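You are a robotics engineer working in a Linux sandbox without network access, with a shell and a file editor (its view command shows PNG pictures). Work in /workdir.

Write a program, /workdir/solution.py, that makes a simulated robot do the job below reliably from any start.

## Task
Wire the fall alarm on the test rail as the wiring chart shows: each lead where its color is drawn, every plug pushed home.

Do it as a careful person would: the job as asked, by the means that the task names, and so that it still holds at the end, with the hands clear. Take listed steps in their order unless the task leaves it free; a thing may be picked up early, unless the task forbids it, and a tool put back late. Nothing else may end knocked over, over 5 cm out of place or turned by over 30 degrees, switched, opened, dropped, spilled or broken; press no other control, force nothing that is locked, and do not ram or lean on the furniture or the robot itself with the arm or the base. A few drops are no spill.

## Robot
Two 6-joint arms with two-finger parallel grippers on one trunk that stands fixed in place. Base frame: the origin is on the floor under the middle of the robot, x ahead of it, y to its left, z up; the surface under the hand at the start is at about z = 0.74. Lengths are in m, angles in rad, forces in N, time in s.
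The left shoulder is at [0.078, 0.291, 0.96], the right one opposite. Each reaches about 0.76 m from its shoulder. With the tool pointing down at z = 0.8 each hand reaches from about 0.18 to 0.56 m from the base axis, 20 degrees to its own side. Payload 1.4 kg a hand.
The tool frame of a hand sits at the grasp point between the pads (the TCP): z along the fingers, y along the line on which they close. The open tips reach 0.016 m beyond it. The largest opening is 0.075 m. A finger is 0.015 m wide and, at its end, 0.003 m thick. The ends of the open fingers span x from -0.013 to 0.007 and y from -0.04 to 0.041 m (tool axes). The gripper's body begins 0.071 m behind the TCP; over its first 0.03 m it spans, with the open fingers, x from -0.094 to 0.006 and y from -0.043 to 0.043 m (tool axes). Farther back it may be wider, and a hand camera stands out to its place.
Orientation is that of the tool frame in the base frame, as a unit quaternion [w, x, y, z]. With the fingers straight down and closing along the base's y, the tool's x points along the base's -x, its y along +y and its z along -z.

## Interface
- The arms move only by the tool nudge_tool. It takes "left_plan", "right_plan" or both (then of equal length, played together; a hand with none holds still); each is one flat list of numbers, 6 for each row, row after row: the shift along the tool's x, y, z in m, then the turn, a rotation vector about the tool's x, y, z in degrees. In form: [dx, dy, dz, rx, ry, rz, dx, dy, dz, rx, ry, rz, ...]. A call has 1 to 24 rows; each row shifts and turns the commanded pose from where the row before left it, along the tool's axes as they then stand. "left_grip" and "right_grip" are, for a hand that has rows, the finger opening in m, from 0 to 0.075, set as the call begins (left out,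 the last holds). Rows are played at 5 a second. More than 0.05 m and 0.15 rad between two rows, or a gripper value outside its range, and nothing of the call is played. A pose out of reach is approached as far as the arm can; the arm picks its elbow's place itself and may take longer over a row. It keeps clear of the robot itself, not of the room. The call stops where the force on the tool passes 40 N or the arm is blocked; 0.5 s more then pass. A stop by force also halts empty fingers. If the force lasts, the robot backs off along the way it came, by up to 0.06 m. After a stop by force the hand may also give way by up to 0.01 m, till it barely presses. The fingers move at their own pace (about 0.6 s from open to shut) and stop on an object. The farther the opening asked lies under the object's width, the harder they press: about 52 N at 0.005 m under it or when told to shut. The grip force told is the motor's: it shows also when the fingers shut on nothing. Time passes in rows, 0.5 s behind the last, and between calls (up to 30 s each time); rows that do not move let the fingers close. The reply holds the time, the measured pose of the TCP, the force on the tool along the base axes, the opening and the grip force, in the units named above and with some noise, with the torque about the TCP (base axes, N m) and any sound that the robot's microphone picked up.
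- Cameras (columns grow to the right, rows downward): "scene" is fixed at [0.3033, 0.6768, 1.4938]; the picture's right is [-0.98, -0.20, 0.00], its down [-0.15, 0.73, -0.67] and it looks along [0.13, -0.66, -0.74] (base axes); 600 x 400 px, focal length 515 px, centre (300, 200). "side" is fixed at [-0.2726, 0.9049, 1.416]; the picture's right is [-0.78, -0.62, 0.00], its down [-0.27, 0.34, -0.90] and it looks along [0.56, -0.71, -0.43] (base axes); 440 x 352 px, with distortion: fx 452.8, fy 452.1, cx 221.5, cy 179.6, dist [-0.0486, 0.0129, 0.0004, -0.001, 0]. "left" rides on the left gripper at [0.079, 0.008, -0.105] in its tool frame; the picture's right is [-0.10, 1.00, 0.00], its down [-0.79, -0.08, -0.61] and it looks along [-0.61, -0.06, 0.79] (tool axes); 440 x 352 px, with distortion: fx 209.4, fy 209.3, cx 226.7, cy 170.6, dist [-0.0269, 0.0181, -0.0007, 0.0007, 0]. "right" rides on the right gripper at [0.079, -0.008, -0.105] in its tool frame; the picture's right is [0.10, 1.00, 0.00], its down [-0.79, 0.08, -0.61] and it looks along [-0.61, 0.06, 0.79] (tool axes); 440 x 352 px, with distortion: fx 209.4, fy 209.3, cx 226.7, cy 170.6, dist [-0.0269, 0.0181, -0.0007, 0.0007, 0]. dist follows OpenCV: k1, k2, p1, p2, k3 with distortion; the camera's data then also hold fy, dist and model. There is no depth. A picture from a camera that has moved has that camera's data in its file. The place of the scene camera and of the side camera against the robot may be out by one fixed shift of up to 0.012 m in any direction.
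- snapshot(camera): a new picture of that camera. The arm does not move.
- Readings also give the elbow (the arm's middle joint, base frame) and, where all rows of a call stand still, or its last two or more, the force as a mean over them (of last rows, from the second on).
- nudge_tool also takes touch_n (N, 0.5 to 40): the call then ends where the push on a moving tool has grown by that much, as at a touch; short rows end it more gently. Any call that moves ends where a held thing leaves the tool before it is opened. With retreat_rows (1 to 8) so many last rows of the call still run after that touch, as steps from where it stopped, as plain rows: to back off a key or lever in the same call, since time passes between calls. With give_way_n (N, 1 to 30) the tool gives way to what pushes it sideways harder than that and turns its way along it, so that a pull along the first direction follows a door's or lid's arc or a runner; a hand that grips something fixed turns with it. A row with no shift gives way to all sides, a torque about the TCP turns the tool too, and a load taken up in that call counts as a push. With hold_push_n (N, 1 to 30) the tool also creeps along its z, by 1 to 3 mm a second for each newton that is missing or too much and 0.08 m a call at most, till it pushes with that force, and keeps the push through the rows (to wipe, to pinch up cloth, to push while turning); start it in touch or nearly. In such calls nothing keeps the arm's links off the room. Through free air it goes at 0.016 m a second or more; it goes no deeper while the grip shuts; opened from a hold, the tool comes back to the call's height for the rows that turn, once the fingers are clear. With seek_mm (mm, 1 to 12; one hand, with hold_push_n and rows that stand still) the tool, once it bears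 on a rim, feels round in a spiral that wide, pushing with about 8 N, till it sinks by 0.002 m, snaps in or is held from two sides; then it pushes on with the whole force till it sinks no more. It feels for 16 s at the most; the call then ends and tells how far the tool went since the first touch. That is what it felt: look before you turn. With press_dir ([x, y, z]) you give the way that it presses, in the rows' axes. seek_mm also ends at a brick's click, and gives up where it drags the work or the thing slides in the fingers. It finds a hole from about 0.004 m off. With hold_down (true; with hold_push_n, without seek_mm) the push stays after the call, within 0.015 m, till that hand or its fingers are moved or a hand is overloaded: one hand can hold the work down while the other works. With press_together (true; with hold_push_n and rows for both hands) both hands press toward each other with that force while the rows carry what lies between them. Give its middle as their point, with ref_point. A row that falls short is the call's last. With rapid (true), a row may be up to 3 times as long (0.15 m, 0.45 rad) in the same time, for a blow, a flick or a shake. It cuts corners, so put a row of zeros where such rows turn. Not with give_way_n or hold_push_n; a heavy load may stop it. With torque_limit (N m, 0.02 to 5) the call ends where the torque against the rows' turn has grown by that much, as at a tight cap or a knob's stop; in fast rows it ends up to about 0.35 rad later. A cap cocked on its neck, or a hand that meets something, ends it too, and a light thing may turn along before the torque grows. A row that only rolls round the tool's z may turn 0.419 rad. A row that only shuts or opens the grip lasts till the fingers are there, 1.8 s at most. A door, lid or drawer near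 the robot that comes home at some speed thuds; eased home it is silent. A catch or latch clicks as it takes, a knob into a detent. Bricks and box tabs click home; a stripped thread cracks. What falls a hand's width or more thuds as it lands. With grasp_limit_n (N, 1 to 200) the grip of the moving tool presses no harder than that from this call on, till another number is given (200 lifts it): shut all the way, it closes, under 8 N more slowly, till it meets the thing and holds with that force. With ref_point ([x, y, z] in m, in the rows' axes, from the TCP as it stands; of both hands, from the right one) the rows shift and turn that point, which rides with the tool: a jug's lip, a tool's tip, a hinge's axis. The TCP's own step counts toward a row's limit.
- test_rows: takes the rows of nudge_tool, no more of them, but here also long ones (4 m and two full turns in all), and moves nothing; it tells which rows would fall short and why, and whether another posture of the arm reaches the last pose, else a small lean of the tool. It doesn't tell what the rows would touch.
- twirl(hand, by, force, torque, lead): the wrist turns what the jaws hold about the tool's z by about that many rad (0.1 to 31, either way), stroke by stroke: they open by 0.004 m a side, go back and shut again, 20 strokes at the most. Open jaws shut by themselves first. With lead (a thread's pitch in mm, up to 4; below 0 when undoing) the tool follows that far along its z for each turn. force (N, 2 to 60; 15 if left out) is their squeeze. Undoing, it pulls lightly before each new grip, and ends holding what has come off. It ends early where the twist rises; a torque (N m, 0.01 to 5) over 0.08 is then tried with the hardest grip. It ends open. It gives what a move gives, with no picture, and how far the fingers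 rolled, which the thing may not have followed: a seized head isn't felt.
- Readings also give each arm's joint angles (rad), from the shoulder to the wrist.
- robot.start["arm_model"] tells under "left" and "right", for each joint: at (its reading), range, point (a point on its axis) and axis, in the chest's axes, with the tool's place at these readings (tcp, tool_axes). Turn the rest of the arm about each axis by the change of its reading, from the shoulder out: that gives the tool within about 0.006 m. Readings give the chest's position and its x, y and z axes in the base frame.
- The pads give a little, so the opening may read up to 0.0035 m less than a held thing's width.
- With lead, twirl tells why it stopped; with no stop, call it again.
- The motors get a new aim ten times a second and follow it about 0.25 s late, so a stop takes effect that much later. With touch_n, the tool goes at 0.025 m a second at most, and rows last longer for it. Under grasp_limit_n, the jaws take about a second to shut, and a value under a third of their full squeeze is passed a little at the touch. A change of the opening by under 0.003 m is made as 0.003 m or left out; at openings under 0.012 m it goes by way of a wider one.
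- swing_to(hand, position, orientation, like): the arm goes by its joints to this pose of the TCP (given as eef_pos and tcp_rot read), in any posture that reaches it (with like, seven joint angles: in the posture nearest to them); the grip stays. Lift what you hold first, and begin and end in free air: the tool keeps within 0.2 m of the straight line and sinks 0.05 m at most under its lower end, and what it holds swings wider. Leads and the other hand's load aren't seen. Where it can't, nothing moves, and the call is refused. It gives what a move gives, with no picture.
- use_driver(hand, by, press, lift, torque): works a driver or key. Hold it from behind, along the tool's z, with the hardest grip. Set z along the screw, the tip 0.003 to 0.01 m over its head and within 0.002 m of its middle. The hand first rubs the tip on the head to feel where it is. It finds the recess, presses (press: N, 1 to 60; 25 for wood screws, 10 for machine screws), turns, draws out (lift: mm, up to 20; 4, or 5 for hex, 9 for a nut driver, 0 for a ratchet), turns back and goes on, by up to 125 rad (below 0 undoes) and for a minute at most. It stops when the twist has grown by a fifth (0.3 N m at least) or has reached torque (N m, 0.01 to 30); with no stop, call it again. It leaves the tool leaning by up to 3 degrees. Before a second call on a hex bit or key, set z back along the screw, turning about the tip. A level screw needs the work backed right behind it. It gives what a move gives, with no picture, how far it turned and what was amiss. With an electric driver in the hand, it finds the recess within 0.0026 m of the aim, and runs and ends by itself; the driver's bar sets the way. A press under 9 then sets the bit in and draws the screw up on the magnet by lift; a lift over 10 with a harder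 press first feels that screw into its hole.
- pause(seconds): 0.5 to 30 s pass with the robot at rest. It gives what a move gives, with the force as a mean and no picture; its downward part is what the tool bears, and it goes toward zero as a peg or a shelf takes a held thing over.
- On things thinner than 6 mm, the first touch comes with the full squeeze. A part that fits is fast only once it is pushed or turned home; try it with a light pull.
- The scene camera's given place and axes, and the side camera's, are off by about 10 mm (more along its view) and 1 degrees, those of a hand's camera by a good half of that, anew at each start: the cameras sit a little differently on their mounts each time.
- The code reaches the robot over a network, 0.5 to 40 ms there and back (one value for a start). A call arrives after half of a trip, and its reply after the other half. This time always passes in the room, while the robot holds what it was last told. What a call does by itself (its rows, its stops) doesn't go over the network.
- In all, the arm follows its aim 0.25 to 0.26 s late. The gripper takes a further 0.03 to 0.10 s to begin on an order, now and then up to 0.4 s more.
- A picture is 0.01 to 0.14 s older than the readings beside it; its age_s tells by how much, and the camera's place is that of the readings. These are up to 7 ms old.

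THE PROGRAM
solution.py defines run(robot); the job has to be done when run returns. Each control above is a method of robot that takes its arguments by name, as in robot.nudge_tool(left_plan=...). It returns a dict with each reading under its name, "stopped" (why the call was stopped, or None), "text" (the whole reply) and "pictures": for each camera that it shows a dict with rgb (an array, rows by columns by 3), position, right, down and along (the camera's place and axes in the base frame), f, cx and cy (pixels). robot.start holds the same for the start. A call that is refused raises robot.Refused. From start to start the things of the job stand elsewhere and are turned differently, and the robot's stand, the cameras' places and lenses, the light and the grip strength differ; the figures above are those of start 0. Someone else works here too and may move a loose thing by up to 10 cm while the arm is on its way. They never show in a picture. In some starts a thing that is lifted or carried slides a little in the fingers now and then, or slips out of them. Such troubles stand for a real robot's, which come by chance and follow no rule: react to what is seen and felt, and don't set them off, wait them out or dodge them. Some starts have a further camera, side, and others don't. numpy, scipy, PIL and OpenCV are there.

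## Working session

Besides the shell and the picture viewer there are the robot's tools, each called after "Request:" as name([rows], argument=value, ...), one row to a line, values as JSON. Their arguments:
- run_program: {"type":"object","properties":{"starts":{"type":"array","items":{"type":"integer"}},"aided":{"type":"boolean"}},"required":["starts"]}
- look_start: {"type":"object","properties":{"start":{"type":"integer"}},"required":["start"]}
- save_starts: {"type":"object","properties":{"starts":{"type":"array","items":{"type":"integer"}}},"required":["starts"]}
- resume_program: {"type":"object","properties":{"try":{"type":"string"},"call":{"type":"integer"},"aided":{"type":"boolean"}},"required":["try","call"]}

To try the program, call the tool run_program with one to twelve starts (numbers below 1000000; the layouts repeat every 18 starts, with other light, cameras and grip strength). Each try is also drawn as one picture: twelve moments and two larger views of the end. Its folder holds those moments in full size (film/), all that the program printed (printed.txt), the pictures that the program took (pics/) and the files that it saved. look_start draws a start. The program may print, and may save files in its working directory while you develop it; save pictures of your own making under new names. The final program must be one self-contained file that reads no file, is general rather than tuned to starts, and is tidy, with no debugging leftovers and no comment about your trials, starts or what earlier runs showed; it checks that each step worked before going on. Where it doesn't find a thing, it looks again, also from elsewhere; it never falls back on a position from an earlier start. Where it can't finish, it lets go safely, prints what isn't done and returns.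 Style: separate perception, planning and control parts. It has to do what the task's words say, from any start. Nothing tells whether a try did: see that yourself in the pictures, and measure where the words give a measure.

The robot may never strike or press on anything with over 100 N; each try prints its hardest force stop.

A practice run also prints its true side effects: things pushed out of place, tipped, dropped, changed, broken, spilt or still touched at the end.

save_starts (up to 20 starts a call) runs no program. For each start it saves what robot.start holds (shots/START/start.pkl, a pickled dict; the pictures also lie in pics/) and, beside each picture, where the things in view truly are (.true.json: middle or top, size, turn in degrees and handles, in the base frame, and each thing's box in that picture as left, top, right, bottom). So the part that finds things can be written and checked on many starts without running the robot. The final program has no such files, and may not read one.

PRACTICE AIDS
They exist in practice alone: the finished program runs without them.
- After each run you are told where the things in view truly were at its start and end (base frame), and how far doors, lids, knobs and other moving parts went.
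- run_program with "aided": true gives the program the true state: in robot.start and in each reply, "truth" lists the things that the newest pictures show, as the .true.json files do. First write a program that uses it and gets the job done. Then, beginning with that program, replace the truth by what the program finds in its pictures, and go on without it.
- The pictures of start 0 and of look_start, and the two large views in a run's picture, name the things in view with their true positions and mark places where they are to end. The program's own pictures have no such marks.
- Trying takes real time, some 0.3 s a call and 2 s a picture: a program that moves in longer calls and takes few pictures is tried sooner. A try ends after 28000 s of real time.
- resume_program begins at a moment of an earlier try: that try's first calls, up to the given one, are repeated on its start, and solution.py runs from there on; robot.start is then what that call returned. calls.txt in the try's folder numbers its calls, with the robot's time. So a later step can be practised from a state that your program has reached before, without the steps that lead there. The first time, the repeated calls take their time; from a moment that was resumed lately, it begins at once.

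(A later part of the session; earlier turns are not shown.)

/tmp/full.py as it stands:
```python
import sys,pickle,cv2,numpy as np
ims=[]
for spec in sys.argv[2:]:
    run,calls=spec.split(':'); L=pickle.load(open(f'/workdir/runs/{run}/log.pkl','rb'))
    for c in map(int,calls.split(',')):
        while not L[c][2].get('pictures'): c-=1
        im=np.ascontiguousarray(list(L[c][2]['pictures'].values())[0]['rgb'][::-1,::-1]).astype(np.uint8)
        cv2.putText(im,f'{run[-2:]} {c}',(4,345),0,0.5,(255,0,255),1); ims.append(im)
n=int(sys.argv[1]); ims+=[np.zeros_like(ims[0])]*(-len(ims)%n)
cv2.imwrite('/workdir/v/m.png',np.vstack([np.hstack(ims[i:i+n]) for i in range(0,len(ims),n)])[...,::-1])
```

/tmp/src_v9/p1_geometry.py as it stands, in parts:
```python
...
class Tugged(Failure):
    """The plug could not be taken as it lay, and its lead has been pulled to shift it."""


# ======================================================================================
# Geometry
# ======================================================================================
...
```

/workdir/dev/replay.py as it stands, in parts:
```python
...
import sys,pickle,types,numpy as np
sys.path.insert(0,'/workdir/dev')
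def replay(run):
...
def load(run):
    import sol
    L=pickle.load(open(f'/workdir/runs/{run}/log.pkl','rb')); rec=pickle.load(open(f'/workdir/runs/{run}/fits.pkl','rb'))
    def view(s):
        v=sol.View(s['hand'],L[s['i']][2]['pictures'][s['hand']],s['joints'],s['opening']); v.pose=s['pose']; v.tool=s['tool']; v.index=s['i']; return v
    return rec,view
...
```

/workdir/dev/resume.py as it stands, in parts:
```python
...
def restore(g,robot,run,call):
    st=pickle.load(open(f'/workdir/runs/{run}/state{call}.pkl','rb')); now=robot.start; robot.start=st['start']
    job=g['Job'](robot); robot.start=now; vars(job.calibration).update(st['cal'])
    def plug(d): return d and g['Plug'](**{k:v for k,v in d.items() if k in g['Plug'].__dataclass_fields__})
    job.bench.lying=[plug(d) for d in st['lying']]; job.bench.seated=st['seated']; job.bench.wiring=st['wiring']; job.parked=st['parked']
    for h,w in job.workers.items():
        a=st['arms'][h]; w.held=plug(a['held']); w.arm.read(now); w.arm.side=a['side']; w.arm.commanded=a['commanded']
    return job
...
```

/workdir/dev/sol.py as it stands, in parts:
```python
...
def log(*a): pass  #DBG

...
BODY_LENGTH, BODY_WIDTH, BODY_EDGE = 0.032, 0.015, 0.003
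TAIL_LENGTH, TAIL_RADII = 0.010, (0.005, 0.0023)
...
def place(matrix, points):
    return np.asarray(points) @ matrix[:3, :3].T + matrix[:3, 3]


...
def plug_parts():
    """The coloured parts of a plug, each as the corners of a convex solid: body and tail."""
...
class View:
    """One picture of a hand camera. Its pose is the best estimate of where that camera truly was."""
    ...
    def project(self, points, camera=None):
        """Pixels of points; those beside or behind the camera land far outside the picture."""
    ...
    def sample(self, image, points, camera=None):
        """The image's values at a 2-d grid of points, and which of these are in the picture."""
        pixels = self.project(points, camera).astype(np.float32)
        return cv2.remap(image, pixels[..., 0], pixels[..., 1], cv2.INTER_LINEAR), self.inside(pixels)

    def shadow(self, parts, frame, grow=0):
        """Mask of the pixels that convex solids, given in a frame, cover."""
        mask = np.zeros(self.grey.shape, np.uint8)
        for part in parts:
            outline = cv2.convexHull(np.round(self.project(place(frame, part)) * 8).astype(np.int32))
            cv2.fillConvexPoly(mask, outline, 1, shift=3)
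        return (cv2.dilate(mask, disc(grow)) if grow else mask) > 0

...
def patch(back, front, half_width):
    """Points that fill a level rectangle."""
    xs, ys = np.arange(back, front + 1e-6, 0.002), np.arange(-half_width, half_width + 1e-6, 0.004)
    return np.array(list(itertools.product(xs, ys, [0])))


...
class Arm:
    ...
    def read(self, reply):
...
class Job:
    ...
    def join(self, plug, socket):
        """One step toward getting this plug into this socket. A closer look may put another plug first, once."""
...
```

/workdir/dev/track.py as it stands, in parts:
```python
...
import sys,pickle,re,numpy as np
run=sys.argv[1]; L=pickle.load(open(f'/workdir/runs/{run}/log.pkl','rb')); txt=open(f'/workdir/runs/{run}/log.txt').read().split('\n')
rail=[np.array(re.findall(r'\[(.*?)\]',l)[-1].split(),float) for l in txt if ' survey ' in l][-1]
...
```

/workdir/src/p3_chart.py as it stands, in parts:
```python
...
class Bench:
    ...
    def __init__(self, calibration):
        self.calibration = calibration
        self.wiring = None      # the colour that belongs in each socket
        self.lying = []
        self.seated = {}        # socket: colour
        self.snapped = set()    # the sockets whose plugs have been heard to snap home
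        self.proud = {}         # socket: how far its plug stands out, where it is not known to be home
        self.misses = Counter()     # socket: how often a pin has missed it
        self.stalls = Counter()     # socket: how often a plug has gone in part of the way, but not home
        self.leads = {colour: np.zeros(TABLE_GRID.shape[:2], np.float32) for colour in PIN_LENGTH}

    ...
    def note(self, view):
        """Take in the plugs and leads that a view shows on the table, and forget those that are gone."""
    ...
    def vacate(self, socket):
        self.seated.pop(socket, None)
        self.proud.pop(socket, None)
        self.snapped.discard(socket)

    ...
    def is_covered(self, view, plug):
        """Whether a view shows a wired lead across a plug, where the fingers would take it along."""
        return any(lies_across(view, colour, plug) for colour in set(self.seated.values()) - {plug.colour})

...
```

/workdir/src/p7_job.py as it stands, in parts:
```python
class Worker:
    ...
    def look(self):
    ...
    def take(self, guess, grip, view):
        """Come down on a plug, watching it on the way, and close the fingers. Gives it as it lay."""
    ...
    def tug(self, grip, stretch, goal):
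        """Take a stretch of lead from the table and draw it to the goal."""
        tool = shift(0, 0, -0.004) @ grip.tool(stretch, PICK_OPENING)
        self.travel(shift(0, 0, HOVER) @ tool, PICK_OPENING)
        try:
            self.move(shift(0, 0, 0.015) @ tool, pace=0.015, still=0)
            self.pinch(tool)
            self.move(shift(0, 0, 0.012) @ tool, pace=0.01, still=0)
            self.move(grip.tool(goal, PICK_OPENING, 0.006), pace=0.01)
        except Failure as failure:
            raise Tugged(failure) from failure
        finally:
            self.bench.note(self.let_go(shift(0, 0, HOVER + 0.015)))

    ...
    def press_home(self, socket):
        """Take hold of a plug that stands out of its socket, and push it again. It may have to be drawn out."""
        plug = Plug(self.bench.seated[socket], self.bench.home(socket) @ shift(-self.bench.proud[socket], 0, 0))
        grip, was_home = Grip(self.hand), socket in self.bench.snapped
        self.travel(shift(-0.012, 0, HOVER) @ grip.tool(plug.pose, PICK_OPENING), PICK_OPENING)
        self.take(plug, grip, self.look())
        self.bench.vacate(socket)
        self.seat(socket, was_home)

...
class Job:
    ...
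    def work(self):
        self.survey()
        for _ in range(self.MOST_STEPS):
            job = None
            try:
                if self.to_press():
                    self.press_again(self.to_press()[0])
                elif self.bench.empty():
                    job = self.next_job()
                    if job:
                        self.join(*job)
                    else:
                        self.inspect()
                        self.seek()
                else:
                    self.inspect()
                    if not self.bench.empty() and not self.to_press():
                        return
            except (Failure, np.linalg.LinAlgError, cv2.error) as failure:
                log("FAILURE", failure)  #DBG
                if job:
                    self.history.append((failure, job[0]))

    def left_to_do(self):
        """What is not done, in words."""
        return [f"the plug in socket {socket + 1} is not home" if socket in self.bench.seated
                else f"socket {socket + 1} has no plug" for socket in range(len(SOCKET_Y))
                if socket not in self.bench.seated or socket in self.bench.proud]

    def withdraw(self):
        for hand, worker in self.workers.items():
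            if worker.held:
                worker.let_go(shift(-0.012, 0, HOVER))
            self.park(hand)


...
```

```bash
cd /workdir; sed -n 186,336p src/p3_chart.py; sleep 420; ls /tmp/pk; cat /tmp/picks2.out
```

```text
    def trail(self, plug):
        """Poses along the lead behind a plug, as far as it can be followed."""
        def fit_of(way):
            return self.cover(plug.colour, place(way, patch(0.002, 0.016, 0))) - abs(wrap(heading(way) - course)) / 300

        trail = [laid_flat(plug.pose) @ spin(z=180) @ shift(BODY_LENGTH / 2 + TAIL_LENGTH, 0, 0)]
        for _ in range(15):
            course = heading(trail[-1])
            way = max((trail[-1] @ spin(z=angle) for angle in range(-40, 41, 5)), key=fit_of)
            if fit_of(way) < 0.25:
                break
            trail.append(way @ shift(0.008, 0, 0))
        return trail

    def nearest(self, plug, reach):
        """The known plug that this one has most likely become, or None."""
        gaps = {other: distance(other.pose, plug.pose) for other in self.lying if other.colour == plug.colour}
        return min((other for other in gaps if gaps[other] < reach), key=gaps.get, default=None)

    def forget(self, plug):
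        self.lying = [other for other in self.lying
                      if other.colour != plug.colour or distance(other.pose, plug.pose) > 0.015]


def patch(back, front, half_width):
    """Points that fill a level rectangle."""
    xs, ys = np.arange(back, front + 1e-6, 0.002), np.arange(-half_width, half_width + 1e-6, 0.004)
    return np.array(list(itertools.product(xs, ys, [0])))


def without_specks(mask):
    _, labels, facts, _ = cv2.connectedComponentsWithStats(mask.astype(np.uint8))
    return mask & (facts[labels, cv2.CC_STAT_AREA] > 60)


def laid_flat(plug):
    """The pose of a plug that is put straight down on the table."""
    return shift(*plug[:2, 3], LYING_Z) @ spin(z=heading(plug))


def doubt(plug):
    return plug.misfit + 0.3 * plug.range


def is_better_known(known, seen):
    """Whether a new sight of a plug is a poorer one that tells nothing new."""
    return doubt(known) + 0.06 < doubt(seen) and distance(known.pose, seen.pose) < 0.025 * seen.range


def lies_across(view, colour, plug):
    """Whether a lead of this colour shows on a plug's body or tail, and beside it."""
    def cover(offset):
        strip = patch(-BODY_LENGTH / 2 - TAIL_LENGTH, BODY_LENGTH / 2 - 0.003, 0) + [0, offset, 0.004]
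        return view.sample(view.cover(colour) * ~view.hidden, place(plug.pose, strip)[None])[0].max()

    return cover(0) > 0.6 and max(cover(-0.014), cover(0.014)) > 0.6


def is_gone(view, plug):
    """Whether the view shows the place of a plug, but not the plug."""
    if viewing_range(view, plug.pose) > FARTHEST_VIEW or not view.inside(view.project(plug.pose[:3, 3]), 10):
        return False
    outline, hidden = view.shadow(plug_parts()[:1], plug.pose), view.hidden
    return hidden[outline].mean() < 0.3 and view.cover(plug.colour)[outline & ~hidden].mean() < 0.3


# ---- a plug in the fingers -----------------------------------------------------------

def between_pads(plug):
    """A plug's pose in the tool frame once the pads have squared it up."""
    along, across = plug[:3, 0] * [1, 0, 1], [0, np.sign(plug[1, 1]), 0]
    along /= np.linalg.norm(along)
    return pose(np.c_[along, across, np.cross(along, across)], plug[:3, 3] * [1, 0, 1])


def outline_support(view, colour, frame, shifts, hidden):
    """How much of a plug's outline the picture bears out, in pixels, for each of some shifts of the plug."""
    points, normals = outline_samples(view, frame)
    pixels = view.project(place(frame, points + shifts[:, None])) - GLARE * normals

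    def beside(image, offset):
        across = (pixels + offset * normals).astype(np.float32)
        return cv2.remap(image, across[..., 0], across[..., 1], cv2.INTER_LINEAR)

    light, cover = view.whiteness(), view.cover(colour)
    edge = np.clip((beside(light, 0.8) - beside(light, -0.8)) / 0.2, 0, 1)
    filled = np.where(normals[:, 1] < 0.3, beside(cover, -1.5) - 0.5, 0) - beside(cover, 1.5)
    return ((edge + filled) * (1 - beside(hidden.astype(np.float32), 0.8))).sum(1)


def measure_held(view, held):
    """The held plug in the tool frame. It has most likely stayed as it was, but may have slid or tipped."""
    frame, hidden = view.tool @ between_pads(held.pose), view.gripper_mask(0)
    along, up = np.meshgrid(np.arange(-6, 6.1, 2), np.arange(-9, 9.1, 0.4))
    shifts = np.c_[along.ravel(), 0 * up.ravel(), up.ravel()] / 1000
    slides = np.linalg.norm(shifts * [600, 0, 900], axis=1)
    pitches, supports, frames = np.arange(-24, 24.1, 1.0), [], []
    for pitch in pitches:
        support = outline_support(view, held.colour, frame @ spin(y=pitch), shifts, hidden)
        support -= np.minimum(slides ** 2, 6 + slides)
        supports.append(support.max())
        frames.append(frame @ spin(y=pitch) @ shift(*shifts[support.argmax()]))
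    likeliest = frames[np.argmax(supports - np.minimum(pitches ** 2, 10 + np.abs(pitches) / 3))]
    nose_down = frames[np.argmax(np.where(pitches >= 0, supports, -np.inf))]
    fits = [fit_edges(view, Plug(held.colour, start), [0.0015, 0.0005, 0.001, 0.02, 0.012, 0.01], (1.5, 1.2))
            for start in (likeliest, nose_down, frame)]
    best = next((plug for plug, most in zip(fits, (0.45, 0.3)) if plug.misfit < most), fits[-1])
    return Plug(held.colour, inverse(view.tool) @ best.pose, best.misfit)


def measure_slide(view, plug):
    """How far a plug between the loosened fingers has slid along the table; zero where the view does not tell."""
    shifts = np.array(list(itertools.product(np.arange(-18, 18.1), np.arange(-2, 2.1), (-0.5, 0.5)))) / 1000
    support = outline_support(view, plug.colour, plug.pose, shifts, view.gripper_mask(0)) - 150 * np.abs(shifts[:, 0])
    log("   loose", shifts[support.argmax()] * 1e3, "%.0f" % support.max())  #DBG
    return shifts[support.argmax(), 0] if support.max() > 20 else 0.0


def shows_pin(view, held):
    """Whether the end of a held plug that faces the camera bears the bare pin, and not the tail."""
    frame = view.tool @ held.pose
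    spot = view.shadow([pin_part(held.colour)], frame @ spin(z=180)) & view.shadow(plug_parts(), frame)
    spot = cv2.erode(spot.astype(np.uint8), disc(1)).astype(bool) & ~view.veiled(held.colour)
    log("   tail cover %.2f of %d" % (view.cover(held.colour)[spot].mean() if spot.any() else -1, spot.sum()))  #DBG
    return held.misfit < 0.5 and spot.sum() > 30 and view.cover(held.colour)[spot].mean() < 0.6


def measure_seated(view, colour, home, least_cover):
    """How far a plug stands out from its home; infinite where it is not there, None where the view does not tell."""
    body, hidden = view.shadow(plug_parts()[:1], home), view.gripper_mask(0)
    if not view.inside(view.project(home[:3, 3]), 20) or hidden[body].mean() > 0.4:
        return None
    gaps = np.arange(-0.003, PIN_LENGTH[colour], 0.0005)
    shifts = np.array([[-gap, side, 0] for gap in gaps for side in (-0.001, 0, 0.001)])
    bodies = place(home, patch(-0.013, 0.013, 0.004) + shifts[:, None])
    covers = view.sample(np.where(hidden, np.float32(0.5), view.cover(colour)), bodies)[0].mean(1)
    best = np.where(covers >= 0.8 * covers.max(), outline_support(view, colour, home, shifts, hidden), -np.inf).argmax()
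    body = view.shadow(plug_parts()[:1], home @ shift(*shifts[best]))
    log("   seated? gap %.1f fill %.2f range %.2f" % (-shifts[best, 0] * 1e3, view.cover(colour)[body & ~hidden].mean(), viewing_range(view, home)))  #DBG
    return -shifts[best, 0] if view.cover(colour)[body & ~hidden].mean() > least_cover else np.inf


def tip_of(plug):
    return plug.pose @ shift(BODY_LENGTH / 2 + PIN_LENGTH[plug.colour], 0, 0)


def tipped(plug, rise):
    """A plug's pose after it has turned about its rear end, so that its tip has risen by this much."""
    angle = np.degrees(rise / (BODY_LENGTH + PIN_LENGTH[plug.colour]))
    return plug.pose @ shift(-BODY_LENGTH / 2, 0, 0) @ spin(y=-angle) @ shift(BODY_LENGTH / 2, 0, 0)
025_start105.pkl
025_start106.pkl
025_start72.pkl
025_start73.pkl
025_start74.pkl
025_start76.pkl
025_start77.pkl
025_start78.pkl
025_start79.pkl
025_start80.pkl
025_start81.pkl
025_start86.pkl
028_start104.pkl
failures [('no longer where it was', 'black'), ('aken by the other hand', 'red'), ('he fingers are held up', 'yellow'), ('s have missed the lead', 'yellow'), ('he fingers are held up', 'yellow'), (' drawn out by its lead', 'yellow')] {7: 1, 9: 1} t=1068
failures [('aken by the other hand', 'red'), ('no longer where it was', 'yellow'), ('s have missed the plug', 'yellow'), ('he fingers are held up', 'yellow'), ('no longer where it was', 'yellow'), (' drawn out by its lead', 'yellow'), (' taken in another grip', 'yellow'), ('s have missed the plug', 'yellow')] {} t=1103
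failures [('aken by the other hand', 'red'), ('no longer where it was', 'red'), ('no longer where it was', 'yellow')] {} t=819
failures [('close flat on the plug', 'red')] {} t=911
failures [] {6: 1} t=757
failures [('he fingers are held up', 'blue'), (' drawn out by its lead', 'blue'), ('no longer where it was', 'red'), ('e right arm is blocked', 'yellow')] {7: 1} t=825
failures [('no longer where it was', 'black'), ('aken by the other hand', 'red'), ('he fingers are held up', 'red'), (' drawn out by its lead', 'red'), ('y right in the fingers', 'red'), ('s have missed the plug', 'green'), ('no longer where it was', 'yellow'), ('aken by the other hand', 'yellow'), ('s have missed the plug', 'yellow')] {} t=1079
failures [('no longer where it was', 'black'), ('e plug has slipped out', 'red'), ('e plug has slipped out', 'red'), (' right arm was stopped', 'red'), ('no longer where it was', 'yellow'), ('he fingers are held up', 'red'), (' drawn out by its lead', 'red'), ('is caught on something', 'red'), ('no longer where it was', 'red'), ('he fingers are held up', 'red'), (' right arm was stopped', 'red')] {7: 1} t=1045
Not done: the plug in socket 5 is not home
failures [('he fingers are held up', 'blue'), (' drawn out by its lead', 'blue'), ('he fingers are held up', 'blue'), (' drawn out by its lead', 'blue'), ('no longer where it was', 'black'), ('no longer where it was', 'black'), ('no longer where it was', 'yellow'), ('is caught on something', 'yellow'), ('no longer where it was', 'yellow'), ('ot lie as it seemed to', 'yellow'), (' drawn out by its lead', 'yellow'), ('ot lie as it seemed to', 'yellow'), ('s have missed the lead', 'yellow'), ('ot lie as it seemed to', 'yellow'), ('s have missed the lead', 'yellow'), (' taken in another grip', 'yellow'), (' drawn out by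 its lead', 'yellow'), ('ot lie as it seemed to', 'yellow'), (' drawn out by its lead', 'yellow'), (' taken in another grip', 'yellow'), ('s have missed the lead', 'yellow'), ('s have missed the plug', 'yellow'), (' drawn out by its lead', 'yellow'), ('no longer where it was', 'yellow'), ('no longer where it was', 'yellow'), (' drawn out by its lead', 'yellow'), ('no longer where it was', 'yellow'), (' drawn out by its lead', 'yellow'), (' taken in another grip', 'yellow'), ('he fingers are held up', 'yellow'), ('s have missed the lead', 'yellow'), ('in the way of the plug', 'yellow'), ('in the way of the plug', 'yellow'), ('in the way of the plug', 'yellow'), ('in the way of the plug', 'yellow')] {4: 6, 7: 1, 9: 1, 2: 1, 3: 1} t=3007
failures [('no longer where it was', 'red')] {} t=630
failures [('s have missed the plug', 'green'), ('he fingers are held up', 'yellow'), (' drawn out by its lead', 'yellow'), ('he fingers are held up', 'yellow'), (' drawn out by its lead', 'yellow'), ('no longer where it was', 'green'), ('he fingers are held up', 'blue'), (' drawn out by its lead', 'blue'), ('s have missed the plug', 'blue'), ('he fingers are held up', 'blue'), (' drawn out by its lead', 'blue')] {8: 1, 6: 1} t=1281
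failures [('no longer where it was', 'yellow')] {} t=774
failures [('no longer where it was', 'black'), ('no longer where it was', 'yellow'), ('no longer where it was', 'yellow')] {} t=881
```

```bash
cd /workdir; sleep 330; ls /tmp/pk | wc -l; cat > /tmp/own.py <<'E'
import sys,pickle,glob,re,numpy as np,cv2
sys.path.insert(0,'/workdir/dev')
import sol
from sol import *
def unpack(d):
    v=View.__new__(View); vars(v).update(d); v.rgb=v.rgb.astype(np.float32); v.grey=np.ascontiguousarray(v.rgb[...,1]); v.covers={}; return v
def outcome(run,call):
    out=[]
    for l in open(f'/workdir/runs/{run}/log.txt'):
        p=l.split()
        if len(p)>1 and int(p[0])>call:
            if 'JOIN' in l or 'PRESS' in l: break
            if re.search('STALL|FAILURE|REGRIP|snapped|SNAPPED|  miss|STOP',l): out.append(' '.join(p[1:])[-18:])
    return out
res=[]
for f in sorted(glob.glob('/tmp/pk/*.pkl')):
    for e in pickle.load(open(f,'rb')):
        if e['loose']!=1 or not e['views']: continue
        ov=unpack(e['over']); hv=unpack(e['views'][0][1]); c=e['colour']; P=e['plug']
        vol=np.array(list(itertools.product(np.arange(-0.016,0.0301,0.002),np.arange(-0.016,0.0161,0.002),np.arange(0.010,0.0361,0.002))))
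        pts=place(P,vol).reshape(-1,14,3)
        occ=np.ones(pts.shape[:2],bool)
        for v in (ov,hv):
            m=(v.cover(c)>0.5)&~v.hidden&~v.shadow(plug_parts(),P,2)
            occ&=v.sample(m.astype(np.uint8),pts)[0]>0
        def cover(o):
            strip=patch(-BODY_LENGTH/2-TAIL_LENGTH,BODY_LENGTH/2-0.003,0)+[0,o,0.004]
            return ov.sample(ov.cover(c)*~ov.hidden,place(P,strip)[None])[0].max()
        def crop(v,r):
            x,y=v.project(P[:3,3]); im=cv2.getRectSubPix(v.rgb.astype(np.uint8),(r,r),(float(x),float(y))); return cv2.resize(im[::-1,::-1],(200,200),interpolation=cv2.INTER_CUBIC)
        res.append((int(occ.sum()),max(cover(-0.014),cover(0.014)),e['run'],e['call'],c,outcome(e['run'],e['call']),np.hstack([crop(ov,110),crop(hv,130),crop(unpack(e['views'][-1][1]),130)])))
res.sort(key=lambda r:(-r[0],-r[1])); pickle.dump(res,open('/tmp/own.pkl','wb'))
print(len(res))
for i,r in enumerate(res):
    if r[0]>0 or r[1]>0.6 or any('STALL' in o or 'NOT' in o or 'way' in o for o in r[5]): print(i,r[0],'%.1f'%r[1],*r[2:6])
E
python3 /tmp/own.py
```

```text
23
151
0 276 1.0 025_start78 951 yellow ['STALL', 'REGRIP', 'miss', 'STALL', 'he way of the plug']
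1 185 1.0 025_start78 587 yellow ['ie as it seemed to']
2 136 1.0 028_start94 278 red ['it [ 0.2 -0.6 0.5]', 'STALL', 'REGRIP', 'miss', 'STALL', 'he way of the plug']
3 131 0.0 025_start78 546 yellow ['ie as it seemed to']
4 125 1.0 025_start78 1123 yellow ['miss', 'it [-2.5 -0.1 3. ]', 'STALL', 'REGRIP', 'miss', 'miss', 'ose [-4.3 1.4 3.7]', 'STALL', 'he way of the plug']
5 108 1.0 025_start78 1039 yellow ['mit [-4.5 0.6 2. ]', 'STALL', 'miss', 'ose [-4.2 0.5 3.8]', 'STALL', 'he way of the plug']
6 104 1.0 025_start78 1245 yellow ['miss', 'ose [-4.4 0.3 2.8]', 'left 4 NOT SNAPPED']
7 96 0.0 025_start81 177 red ['left 8 snapped']
8 89 1.0 025_start78 565 yellow ['ie as it seemed to']
9 82 1.0 025_start73 283 red ['REGRIP', ' [-11.8 -3.7 15.8]', 'e flat on the plug']
10 74 1.0 025_start78 825 yellow ['ingers are held up']
11 73 0.0 025_start76 146 blue ['left 0 snapped']
12 72 1.0 025_start78 604 yellow ['en in another grip']
13 52 1.0 025_start78 854 yellow ['miss', 'STALL', 'REGRIP', 'STALL', 'he way of the plug']
14 51 0.0 025_start78 669 yellow ['en in another grip']
15 48 1.0 025_start79 436 red ['REGRIP', 'miss', 'aught on something']
16 29 0.9 025_start78 196 blue ['ingers are held up']
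17 26 0.1 025_start78 803 yellow ['en in another grip']
18 25 0.9 025_start74 336 yellow ['left 4 snapped']
19 24 1.0 025_start80 272 yellow ['ingers are held up']
20 16 0.3 028_start94 386 red ['miss', 'miss', 'miss', 'limit [0. 0.2 2.5]', 'STALL', 'ot find its socket']
21 12 0.0 028_start92 203 yellow ['left 4 snapped']
22 10 0.0 025_start105 59 green ['left 1 snapped']
23 8 0.2 025_start78 650 yellow ['ie as it seemed to']
24 7 1.0 025_start79 488 red ['ingers are held up']
25 4 0.0 025_start80 553 blue ['ingers are held up']
26 1 0.1 025_start86 371 yellow ['left 4 snapped']
27 1 0.0 025_start77 183 red [' by the other hand']
28 0 1.0 025_start77 203 red ['ingers are held up']
29 0 1.0 025_start77 230 red ['REGRIP', 'REGRIP', 'REGRIP', 'ght in the fingers']
30 0 1.0 025_start78 704 yellow ['ve missed the plug']
31 0 1.0 025_start80 301 yellow ['miss', 'miss', 'left 4 snapped']
32 0 1.0 028_start75 274 red ['left 6 snapped']
33 0 1.0 025_start79 236 red ['a [ 0.2 -0.7 -2.4]', 'ug has slipped out']
34 0 0.7 025_start80 400 green ['left 3 snapped']
58 0 0.0 025_start72 58 black ['STALL', 'REGRIP', 'miss', 'left 9 snapped']
```

```bash
cd /workdir; cat > /tmp/ownv.py <<'E'
import pickle,cv2,numpy as np,sys
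res=pickle.load(open('/tmp/own.pkl','rb')); ims=[]
for i in map(int,sys.argv[1:]):
    im=np.ascontiguousarray(res[i][6]); cv2.putText(im,f'{i} {res[i][2][9:]}:{res[i][3]}',(4,14),0,0.5,(255,0,255),1); ims.append(im)
ims+=[np.zeros_like(ims[0])]*(-len(ims)%3)
cv2.imwrite('/workdir/v/m.png',np.vstack([np.hstack(ims[i:i+3]) for i in range(0,len(ims),3)])[...,::-1])
E
python3 /tmp/ownv.py 2 9 1 10 13 15 16 18 19 24 28 29 30 31 32 33 34 20 7 11 25
```

```text
(no output)
```

View /workdir/v/m.png

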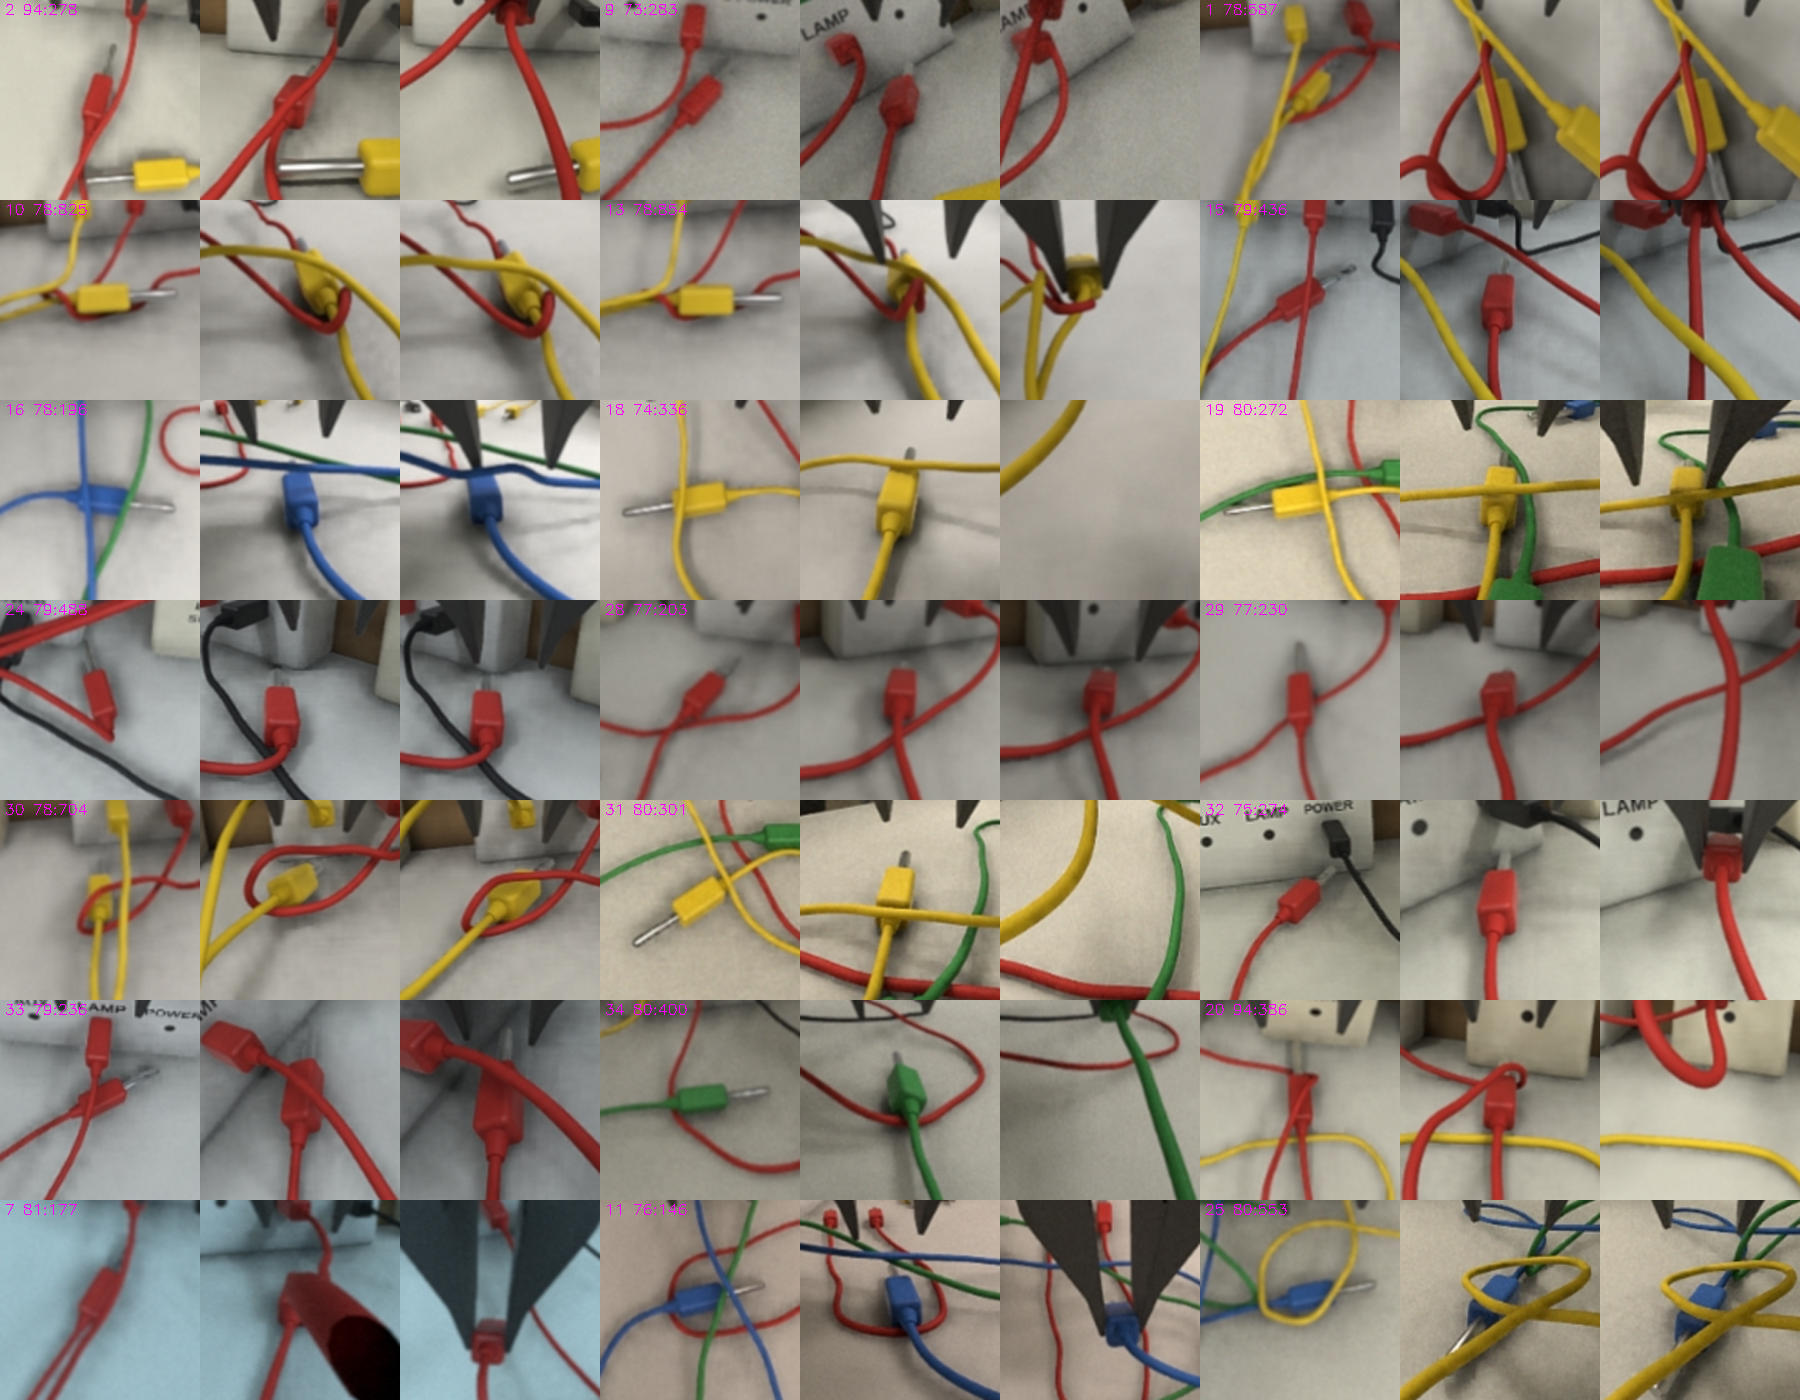

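```bash
cd /workdir; python3 - <<'E'
p='src/p3_chart.py'; s=open(p).read()
s=s.replace("for colour in set(self.seated.values()) - {plug.colour})","for colour in set(self.seated.values()))")
open(p,'w').write(s)
E
python3 dev/resume.py 028_start94 275 >/dev/null 2>&1
cat > /tmp/exp_own.py <<'E'
def run(robot):
    job = restore(globals(), robot, "028_start94", 275)
    job.bench.snapped = set(job.bench.seated)
    job.survey = lambda: job.bench.note(job.workers["right"].look())
    job.work(); job.withdraw(); print(job.left_to_do(), job.bench.stalls, [(str(f)[-22:], p.colour) for f, p in job.history])
E
dev/mkexp.sh /tmp/exp_own.py
```

```text
(no output)
```

Request:
resume_program(try="028_start94", call=275)

```text
start 94: the program ran to its end; ended at 929 s after 215 calls; force stops 0; side effects: none; picture: runs/031_start94/film.png
truly, at the start (base frame, m): blue lead middle [0.426, 0.179, 0.744]; blue plug middle [0.468, 0.05, 0.747], turned 168.0 degrees; blue plug middle [0.419, 0.06, 0.747], turned 168.0 degrees; green lead middle [0.425, 0.336, 0.743]; green plug middle [0.494, 0.222, 0.747], turned -160.0 degrees; green plug middle [0.447, 0.205, 0.747], turned -160.0 degrees; yellow lead middle [0.404, -0.227, 0.743]; yellow plug middle [0.357, -0.101, 0.747], turned 9.0 degrees; yellow plug middle [0.406, -0.095, 0.747], turned 10.0 degrees; red lead middle [0.481, 0.05, 0.743]; red plug middle [0.509, -0.083, 0.747], turned 174.0 degrees; red plug middle [0.459, -0.077, 0.747], turned 174.0 degrees; black lead middle [0.401, -0.285, 0.745]; black plug middle [0.455, -0.171, 0.747], turned -40.0 degrees; black plug middle [0.497, -0.209, 0.747], turned -36.0 degrees
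truly, at the end (base frame, m): blue lead middle [0.411, 0.28, 0.762]; blue plug middle [0.53, 0.39, 0.78], turned -90.0 degrees; blue plug middle [0.53, 0.181, 0.78], turned -90.0 degrees; green lead middle [0.444, 0.274, 0.766]; green plug middle [0.53, 0.295, 0.78], turned -90.0 degrees; green plug middle [0.53, 0.135, 0.78], turned -90.0 degrees; yellow lead middle [0.453, -0.025, 0.77]; yellow plug middle [0.53, -0.039, 0.78], turned -90.0 degrees; yellow plug middle [0.53, 0.089, 0.78], turned -90.0 degrees; red lead middle [0.408, -0.173, 0.759]; red plug middle [0.53, -0.085, 0.78], turned -90.0 degrees; red plug middle [0.53, -0.255, 0.78], turned -90.0 degrees; black lead middle [0.418, -0.258, 0.761]; black plug middle [0.519, -0.132, 0.78], turned -88.0 degrees; black plug middle [0.519, -0.38, 0.78], turned -91.0 degrees
[] Counter({5: 1, 4: 0, 8: 0}) [(' drawn out by its lead', 'red'), ('he fingers are held up', 'red'), (' drawn out by its lead', 'red'), (' drawn out by its lead', 'red')]
```

```bash
cd /workdir; grep -h "JOIN\|STALL\|  miss\|FAILURE\|REGRIP\|  left \|TUG\|PRESS\|way round\|STRAY\|SEEK\|STOP\|lay down\|  over\|covered" runs/031_start94/log.txt | cut -c1-130; grep -B8 STALL runs/031_start94/log.txt | cut -c1-100; python3 /tmp/full.py 4 031_start94:$(grep "  over" runs/031_start94/log.txt | cut -d' ' -f1 | paste -sd,),$(grep STALL runs/031_start94/log.txt | cut -d' ' -f1 | paste -sd,)
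```

```text
1 JOIN red 8 [-91.8 -88.3 -32. ] -57 t=525
3   over 8 [-83.5 -90.3 -32. ] -3 misfit 0.15 ('right', 40, 0, 0, 0.0)
3   covered
3 TUG red (('right', 0, 0.0, 0, 0.0), array([363.6, -38.2]), array([302.3,  13.2]))
16 FAILURE the plug had to be drawn out by its lead
16 JOIN red 8 [-81.9 -91.5 -32. ] -26 t=556
18   over 8 [-80.9 -90.1 -32. ] -20 misfit 0.08 ('right', 40, 0, 0, 0.0)
29 FAILURE the fingers are held up
29 JOIN yellow 4 [-126.6 -129.3  -32. ] 99 t=574
31   over 4 [-126.2 -130.9  -32. ] 100 misfit 0.03 ('right', 40, 0, 0, 0.0)
58   left 4 snapped
61 JOIN red 8 [-76.8 -87.9 -32. ] -12 t=636
63   over 8 [-60.1 -97.8 -32. ] -5 misfit 0.19 ('right', 40, 0, 0, 0.0)
63   covered
63 TUG red (('right', 0, 0.0, 0, 0.0), array([391.4, -41.3]), array([330.1,  10.1]))
76 FAILURE the plug had to be drawn out by its lead
76 JOIN yellow 5 [-255.4 -102.4  -32. ] 151 t=668
78   over 5 [-255.  -102.3  -32. ] 151 misfit 0.03 ('right', 20, 0, 0, 0.0)
89   REGRIP
89   lay down at [-200.  -128.4  -32. ] 120
123    STALL
123    way round 1.0 80 0.11
142   left 5 snapped
145 JOIN red 8 [-52.5 -98.3 -32. ] -6 t=810
147   over 8 [ -51.  -100.1  -32. ] -6 misfit 0.08 ('right', 40, -6, 0, 0.0)
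147   covered
147 TUG red (('right', 0, 0.0, 180, 0.0), array([382.3, -78.4]), array([302.3, -78.4]))
160 FAILURE the plug had to be drawn out by its lead
160 JOIN red 8 [-115.4 -140.6  -32. ] -22 t=835
162   over 8 [-114.9 -140.1  -32. ] -22 misfit 0.04 ('right', 40, 0, 0, 0.0)
172   REGRIP
172   lay down at [-140.  -165.4  -32. ] -15
202   left 8 snapped
115    push 8 3 [ 9.7  1.1  3.8  0.4 -1.2 -0.5] room 28.4
115    caught
116    push 20 6 [16.1 -0.7  0.4 -1.   0.2 -0.1] room 25.8
117    push 20 10 [19.6 -0.8 -0.6 -1.   0.9  0.1] room 24.9
118    push 4 0 [18.1  0.3  1.9  1.1 -1.  -0.1] room 26.2
119    push 9 -4 [17.2  1.4  2.1  1.3 -1.  -0.4] room 27.6
120    push 12 -9 [-5.1 -1.8 -6.3 -1.1  3.1  0.5] room 27.6
122    way out 0.07 40
123    STALL
```

View /workdir/v/m.png

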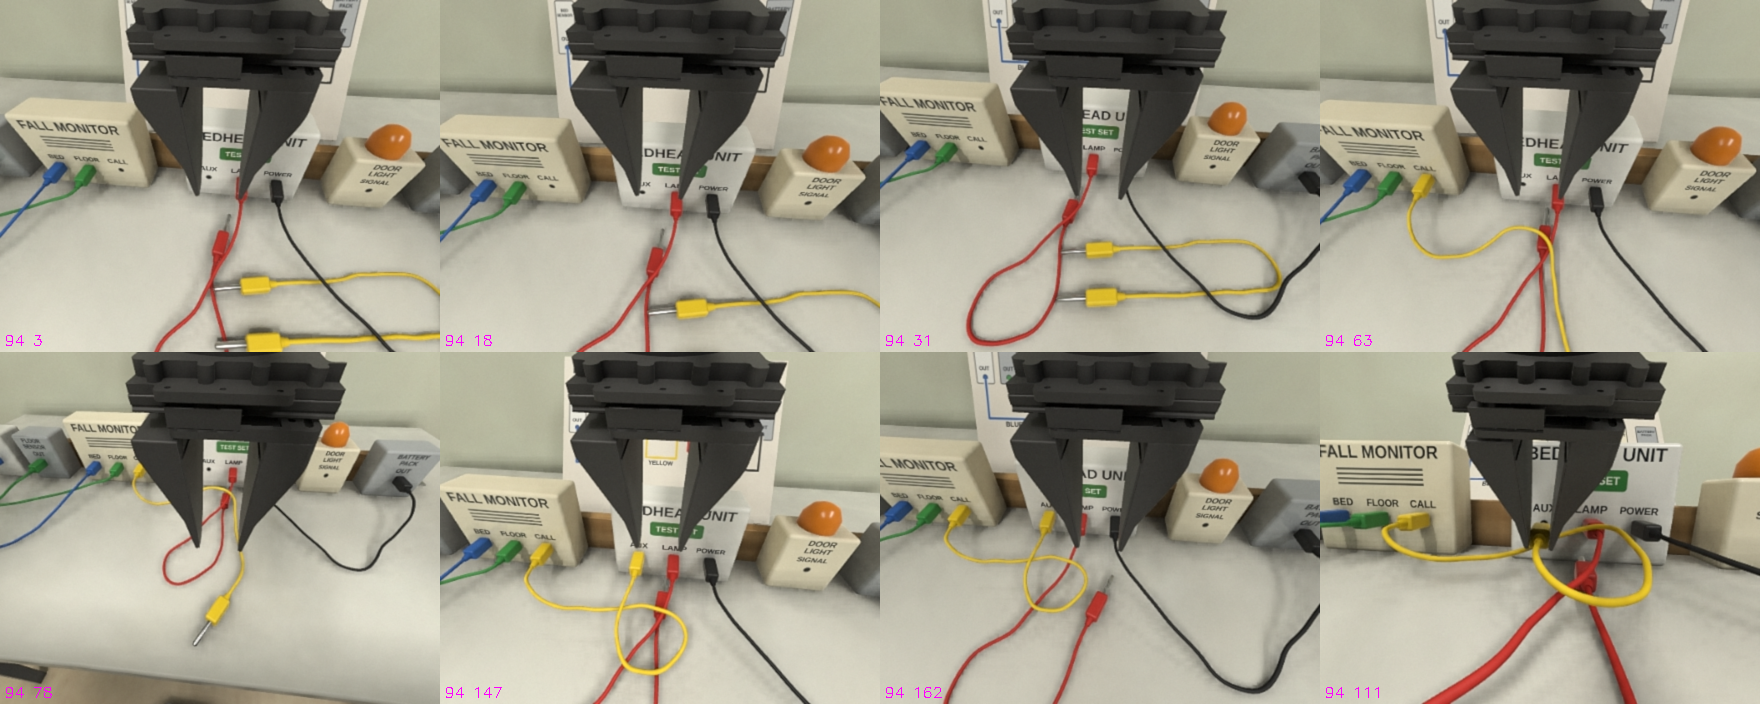

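```bash
cd /workdir; python3 - <<'E'
p='src/p1_geometry.py'; s=open(p).read()
s=s.replace('''    """The plug could not be taken as it lay, and its lead has been pulled to shift it."""
''','''    """The plug could not be taken as it lay, and its lead has been pulled to shift it."""


MISHAPS = (Failure, ValueError, cv2.error)      # a picture that makes no sense ends a step like any other failure
''')
open(p,'w').write(s)
p='src/p7_job.py'; s=open(p).read()
s=s.replace("except (Failure, np.linalg.LinAlgError, cv2.error) as failure:","except MISHAPS as failure:")
s=s.replace('''            task()
        except Failure as failure:''','''            task()
        except MISHAPS as failure:''')
s=s.replace('''        self.take(plug, grip, self.look())
        self.bench.vacate(socket)''','''        self.origin = self.take(plug, grip, self.look()).pose
        self.bench.vacate(socket)''')
open(p,'w').write(s)
p='src/p3_chart.py'; s=open(p).read()
old=s[s.index("        self.wiring = None      #"):s.index("        self.leads = {colour")]
new='''        self.wiring = None          # the colour that belongs in each socket
        self.lying = []
        self.seated = {}            # socket: colour
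        self.snapped = set()        # the sockets whose plugs have been heard to snap home
        self.proud = {}             # socket: how far its plug stands out, where it is not known to be home
        self.misses = Counter()     # socket: how often a pin has missed it
        self.stalls = Counter()     # socket: how often a plug has gone in part of the way, but not home
'''
s=s.replace(old,new); open(p,'w').write(s)
E
dev/build.sh final; python3 dev/lint.py solution.py | grep -v "attr?"; awk 'length>120{print FILENAME": "FNR": "length}' solution.py; grep -n "log(\|DBG\|open(\|import\|print(" solution.py; wc solution.py; python3 - <<'E'
import re
s=open('/workdir/solution.py').read()
for n in set(re.findall(r'def (\w+)',s))|set(re.findall(r'^\s*([A-Z][A-Z_]+) =',s,re.M)):
    if len(re.findall(r'\b'+n+r'\b',s))<2: print('unused',n)
E
sed -n '/^class Worker/,/def travel/p' solution.py
```

```text
unused local jacobian function
unused local jacobian value
unused local jacobian size
unused local weight_torques middles
unused local finger_parts side
unused local finger_parts inner
unused local coverage frame
unused local coverage pixels
unused local coverage camera
unused local drawn frame
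unused local fit_lying_plug position
unused local homes colour
unused local nearest plug
unused local forget plug
unused local hand_points opening
unused local hand_points near
unused local hand_points far
unused local hand_points thick
unused local sweep plug
unused local next_job to_rail
unused local overrun socket
unused local plugging_hands tool
unused local choose_grip setbacks
unused local choose_grip trouble
unused local can_carry held
unused local way_out back
unused local way_out rise
unused local way_round socket
unused local way_round side
unused local way_round back
unused local unrest origin
unused local unrest spine
unused local hiding_place known
unused local plan_tug hands
unused local route back
unused local route top
unused local rows start
unused local rows end
unused local play pace
unused local setbacks plug
unused local tried colour
9:import functools
10:import itertools
11:from collections import Counter
12:from dataclasses import dataclass, replace
14:import cv2
15:import numpy as np
2339:            print("Stopped:", failure)
2341:        print("Not done:", "; ".join(job.left_to_do()))
  2341  14059 119080 solution.py
unused run
class Worker:
    """One arm with its camera, and what it can do with a plug."""

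    # Where the pin aims, beside and above the socket's middle, after each miss.
    AIMS = np.array([[0, 0], [0, 0], [-1.5, 1], [1.5, 1], [0, 0], [0, -2], [-2, 0], [2, 0]]) / 1000
    # Forces ahead and down (N), stroke after stroke. The hard ones would squash a pinched lead, and are a last resort.
    STROKES = ((8, 3), (20, 6), (20, 10))
    HARD_STROKES = ((20, 15), (27, 12), (33, 14))
    MOST_STALLS = 4
    LAST_STROKE = (17, 6)
    # Forces back and down. The hand draws upward too, or it would spring onto the table as the pin comes free.
    BACK_STROKES = ((4, 0), (9, -4), (12, -9), (14, -14), (15, -18), (16, -20))
    MOST_PULLS = (14, 14, 7, 7)     # how hard a lead may pull, on each try to plug it in (N)
    TOLERANCES = np.r_[0.003, 0.0007, 0.0007, np.radians([3, 1, 1])]
    EMPTY = 0.002           # fingers that shut farther than this hold no plug
    ON_LEAD = 0.0015        # the opening that holds a lead lightly

    def __init__(self, arm, bench, planner):
        self.arm, self.hand, self.bench, self.planner = arm, arm.hand, bench, planner
        self.calibration = arm.calibration
        self.held = None        # the plug in the fingers, in the tool frame
        self.origin = None      # from where that plug has last been carried

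    # ---- moving and looking ----

    def travel(self, goal, opening=None):
```

```bash
cd /workdir; cp -r src /tmp/src_v10; cp solution.py /tmp/final_v10.py
```

```text
(no output)
```

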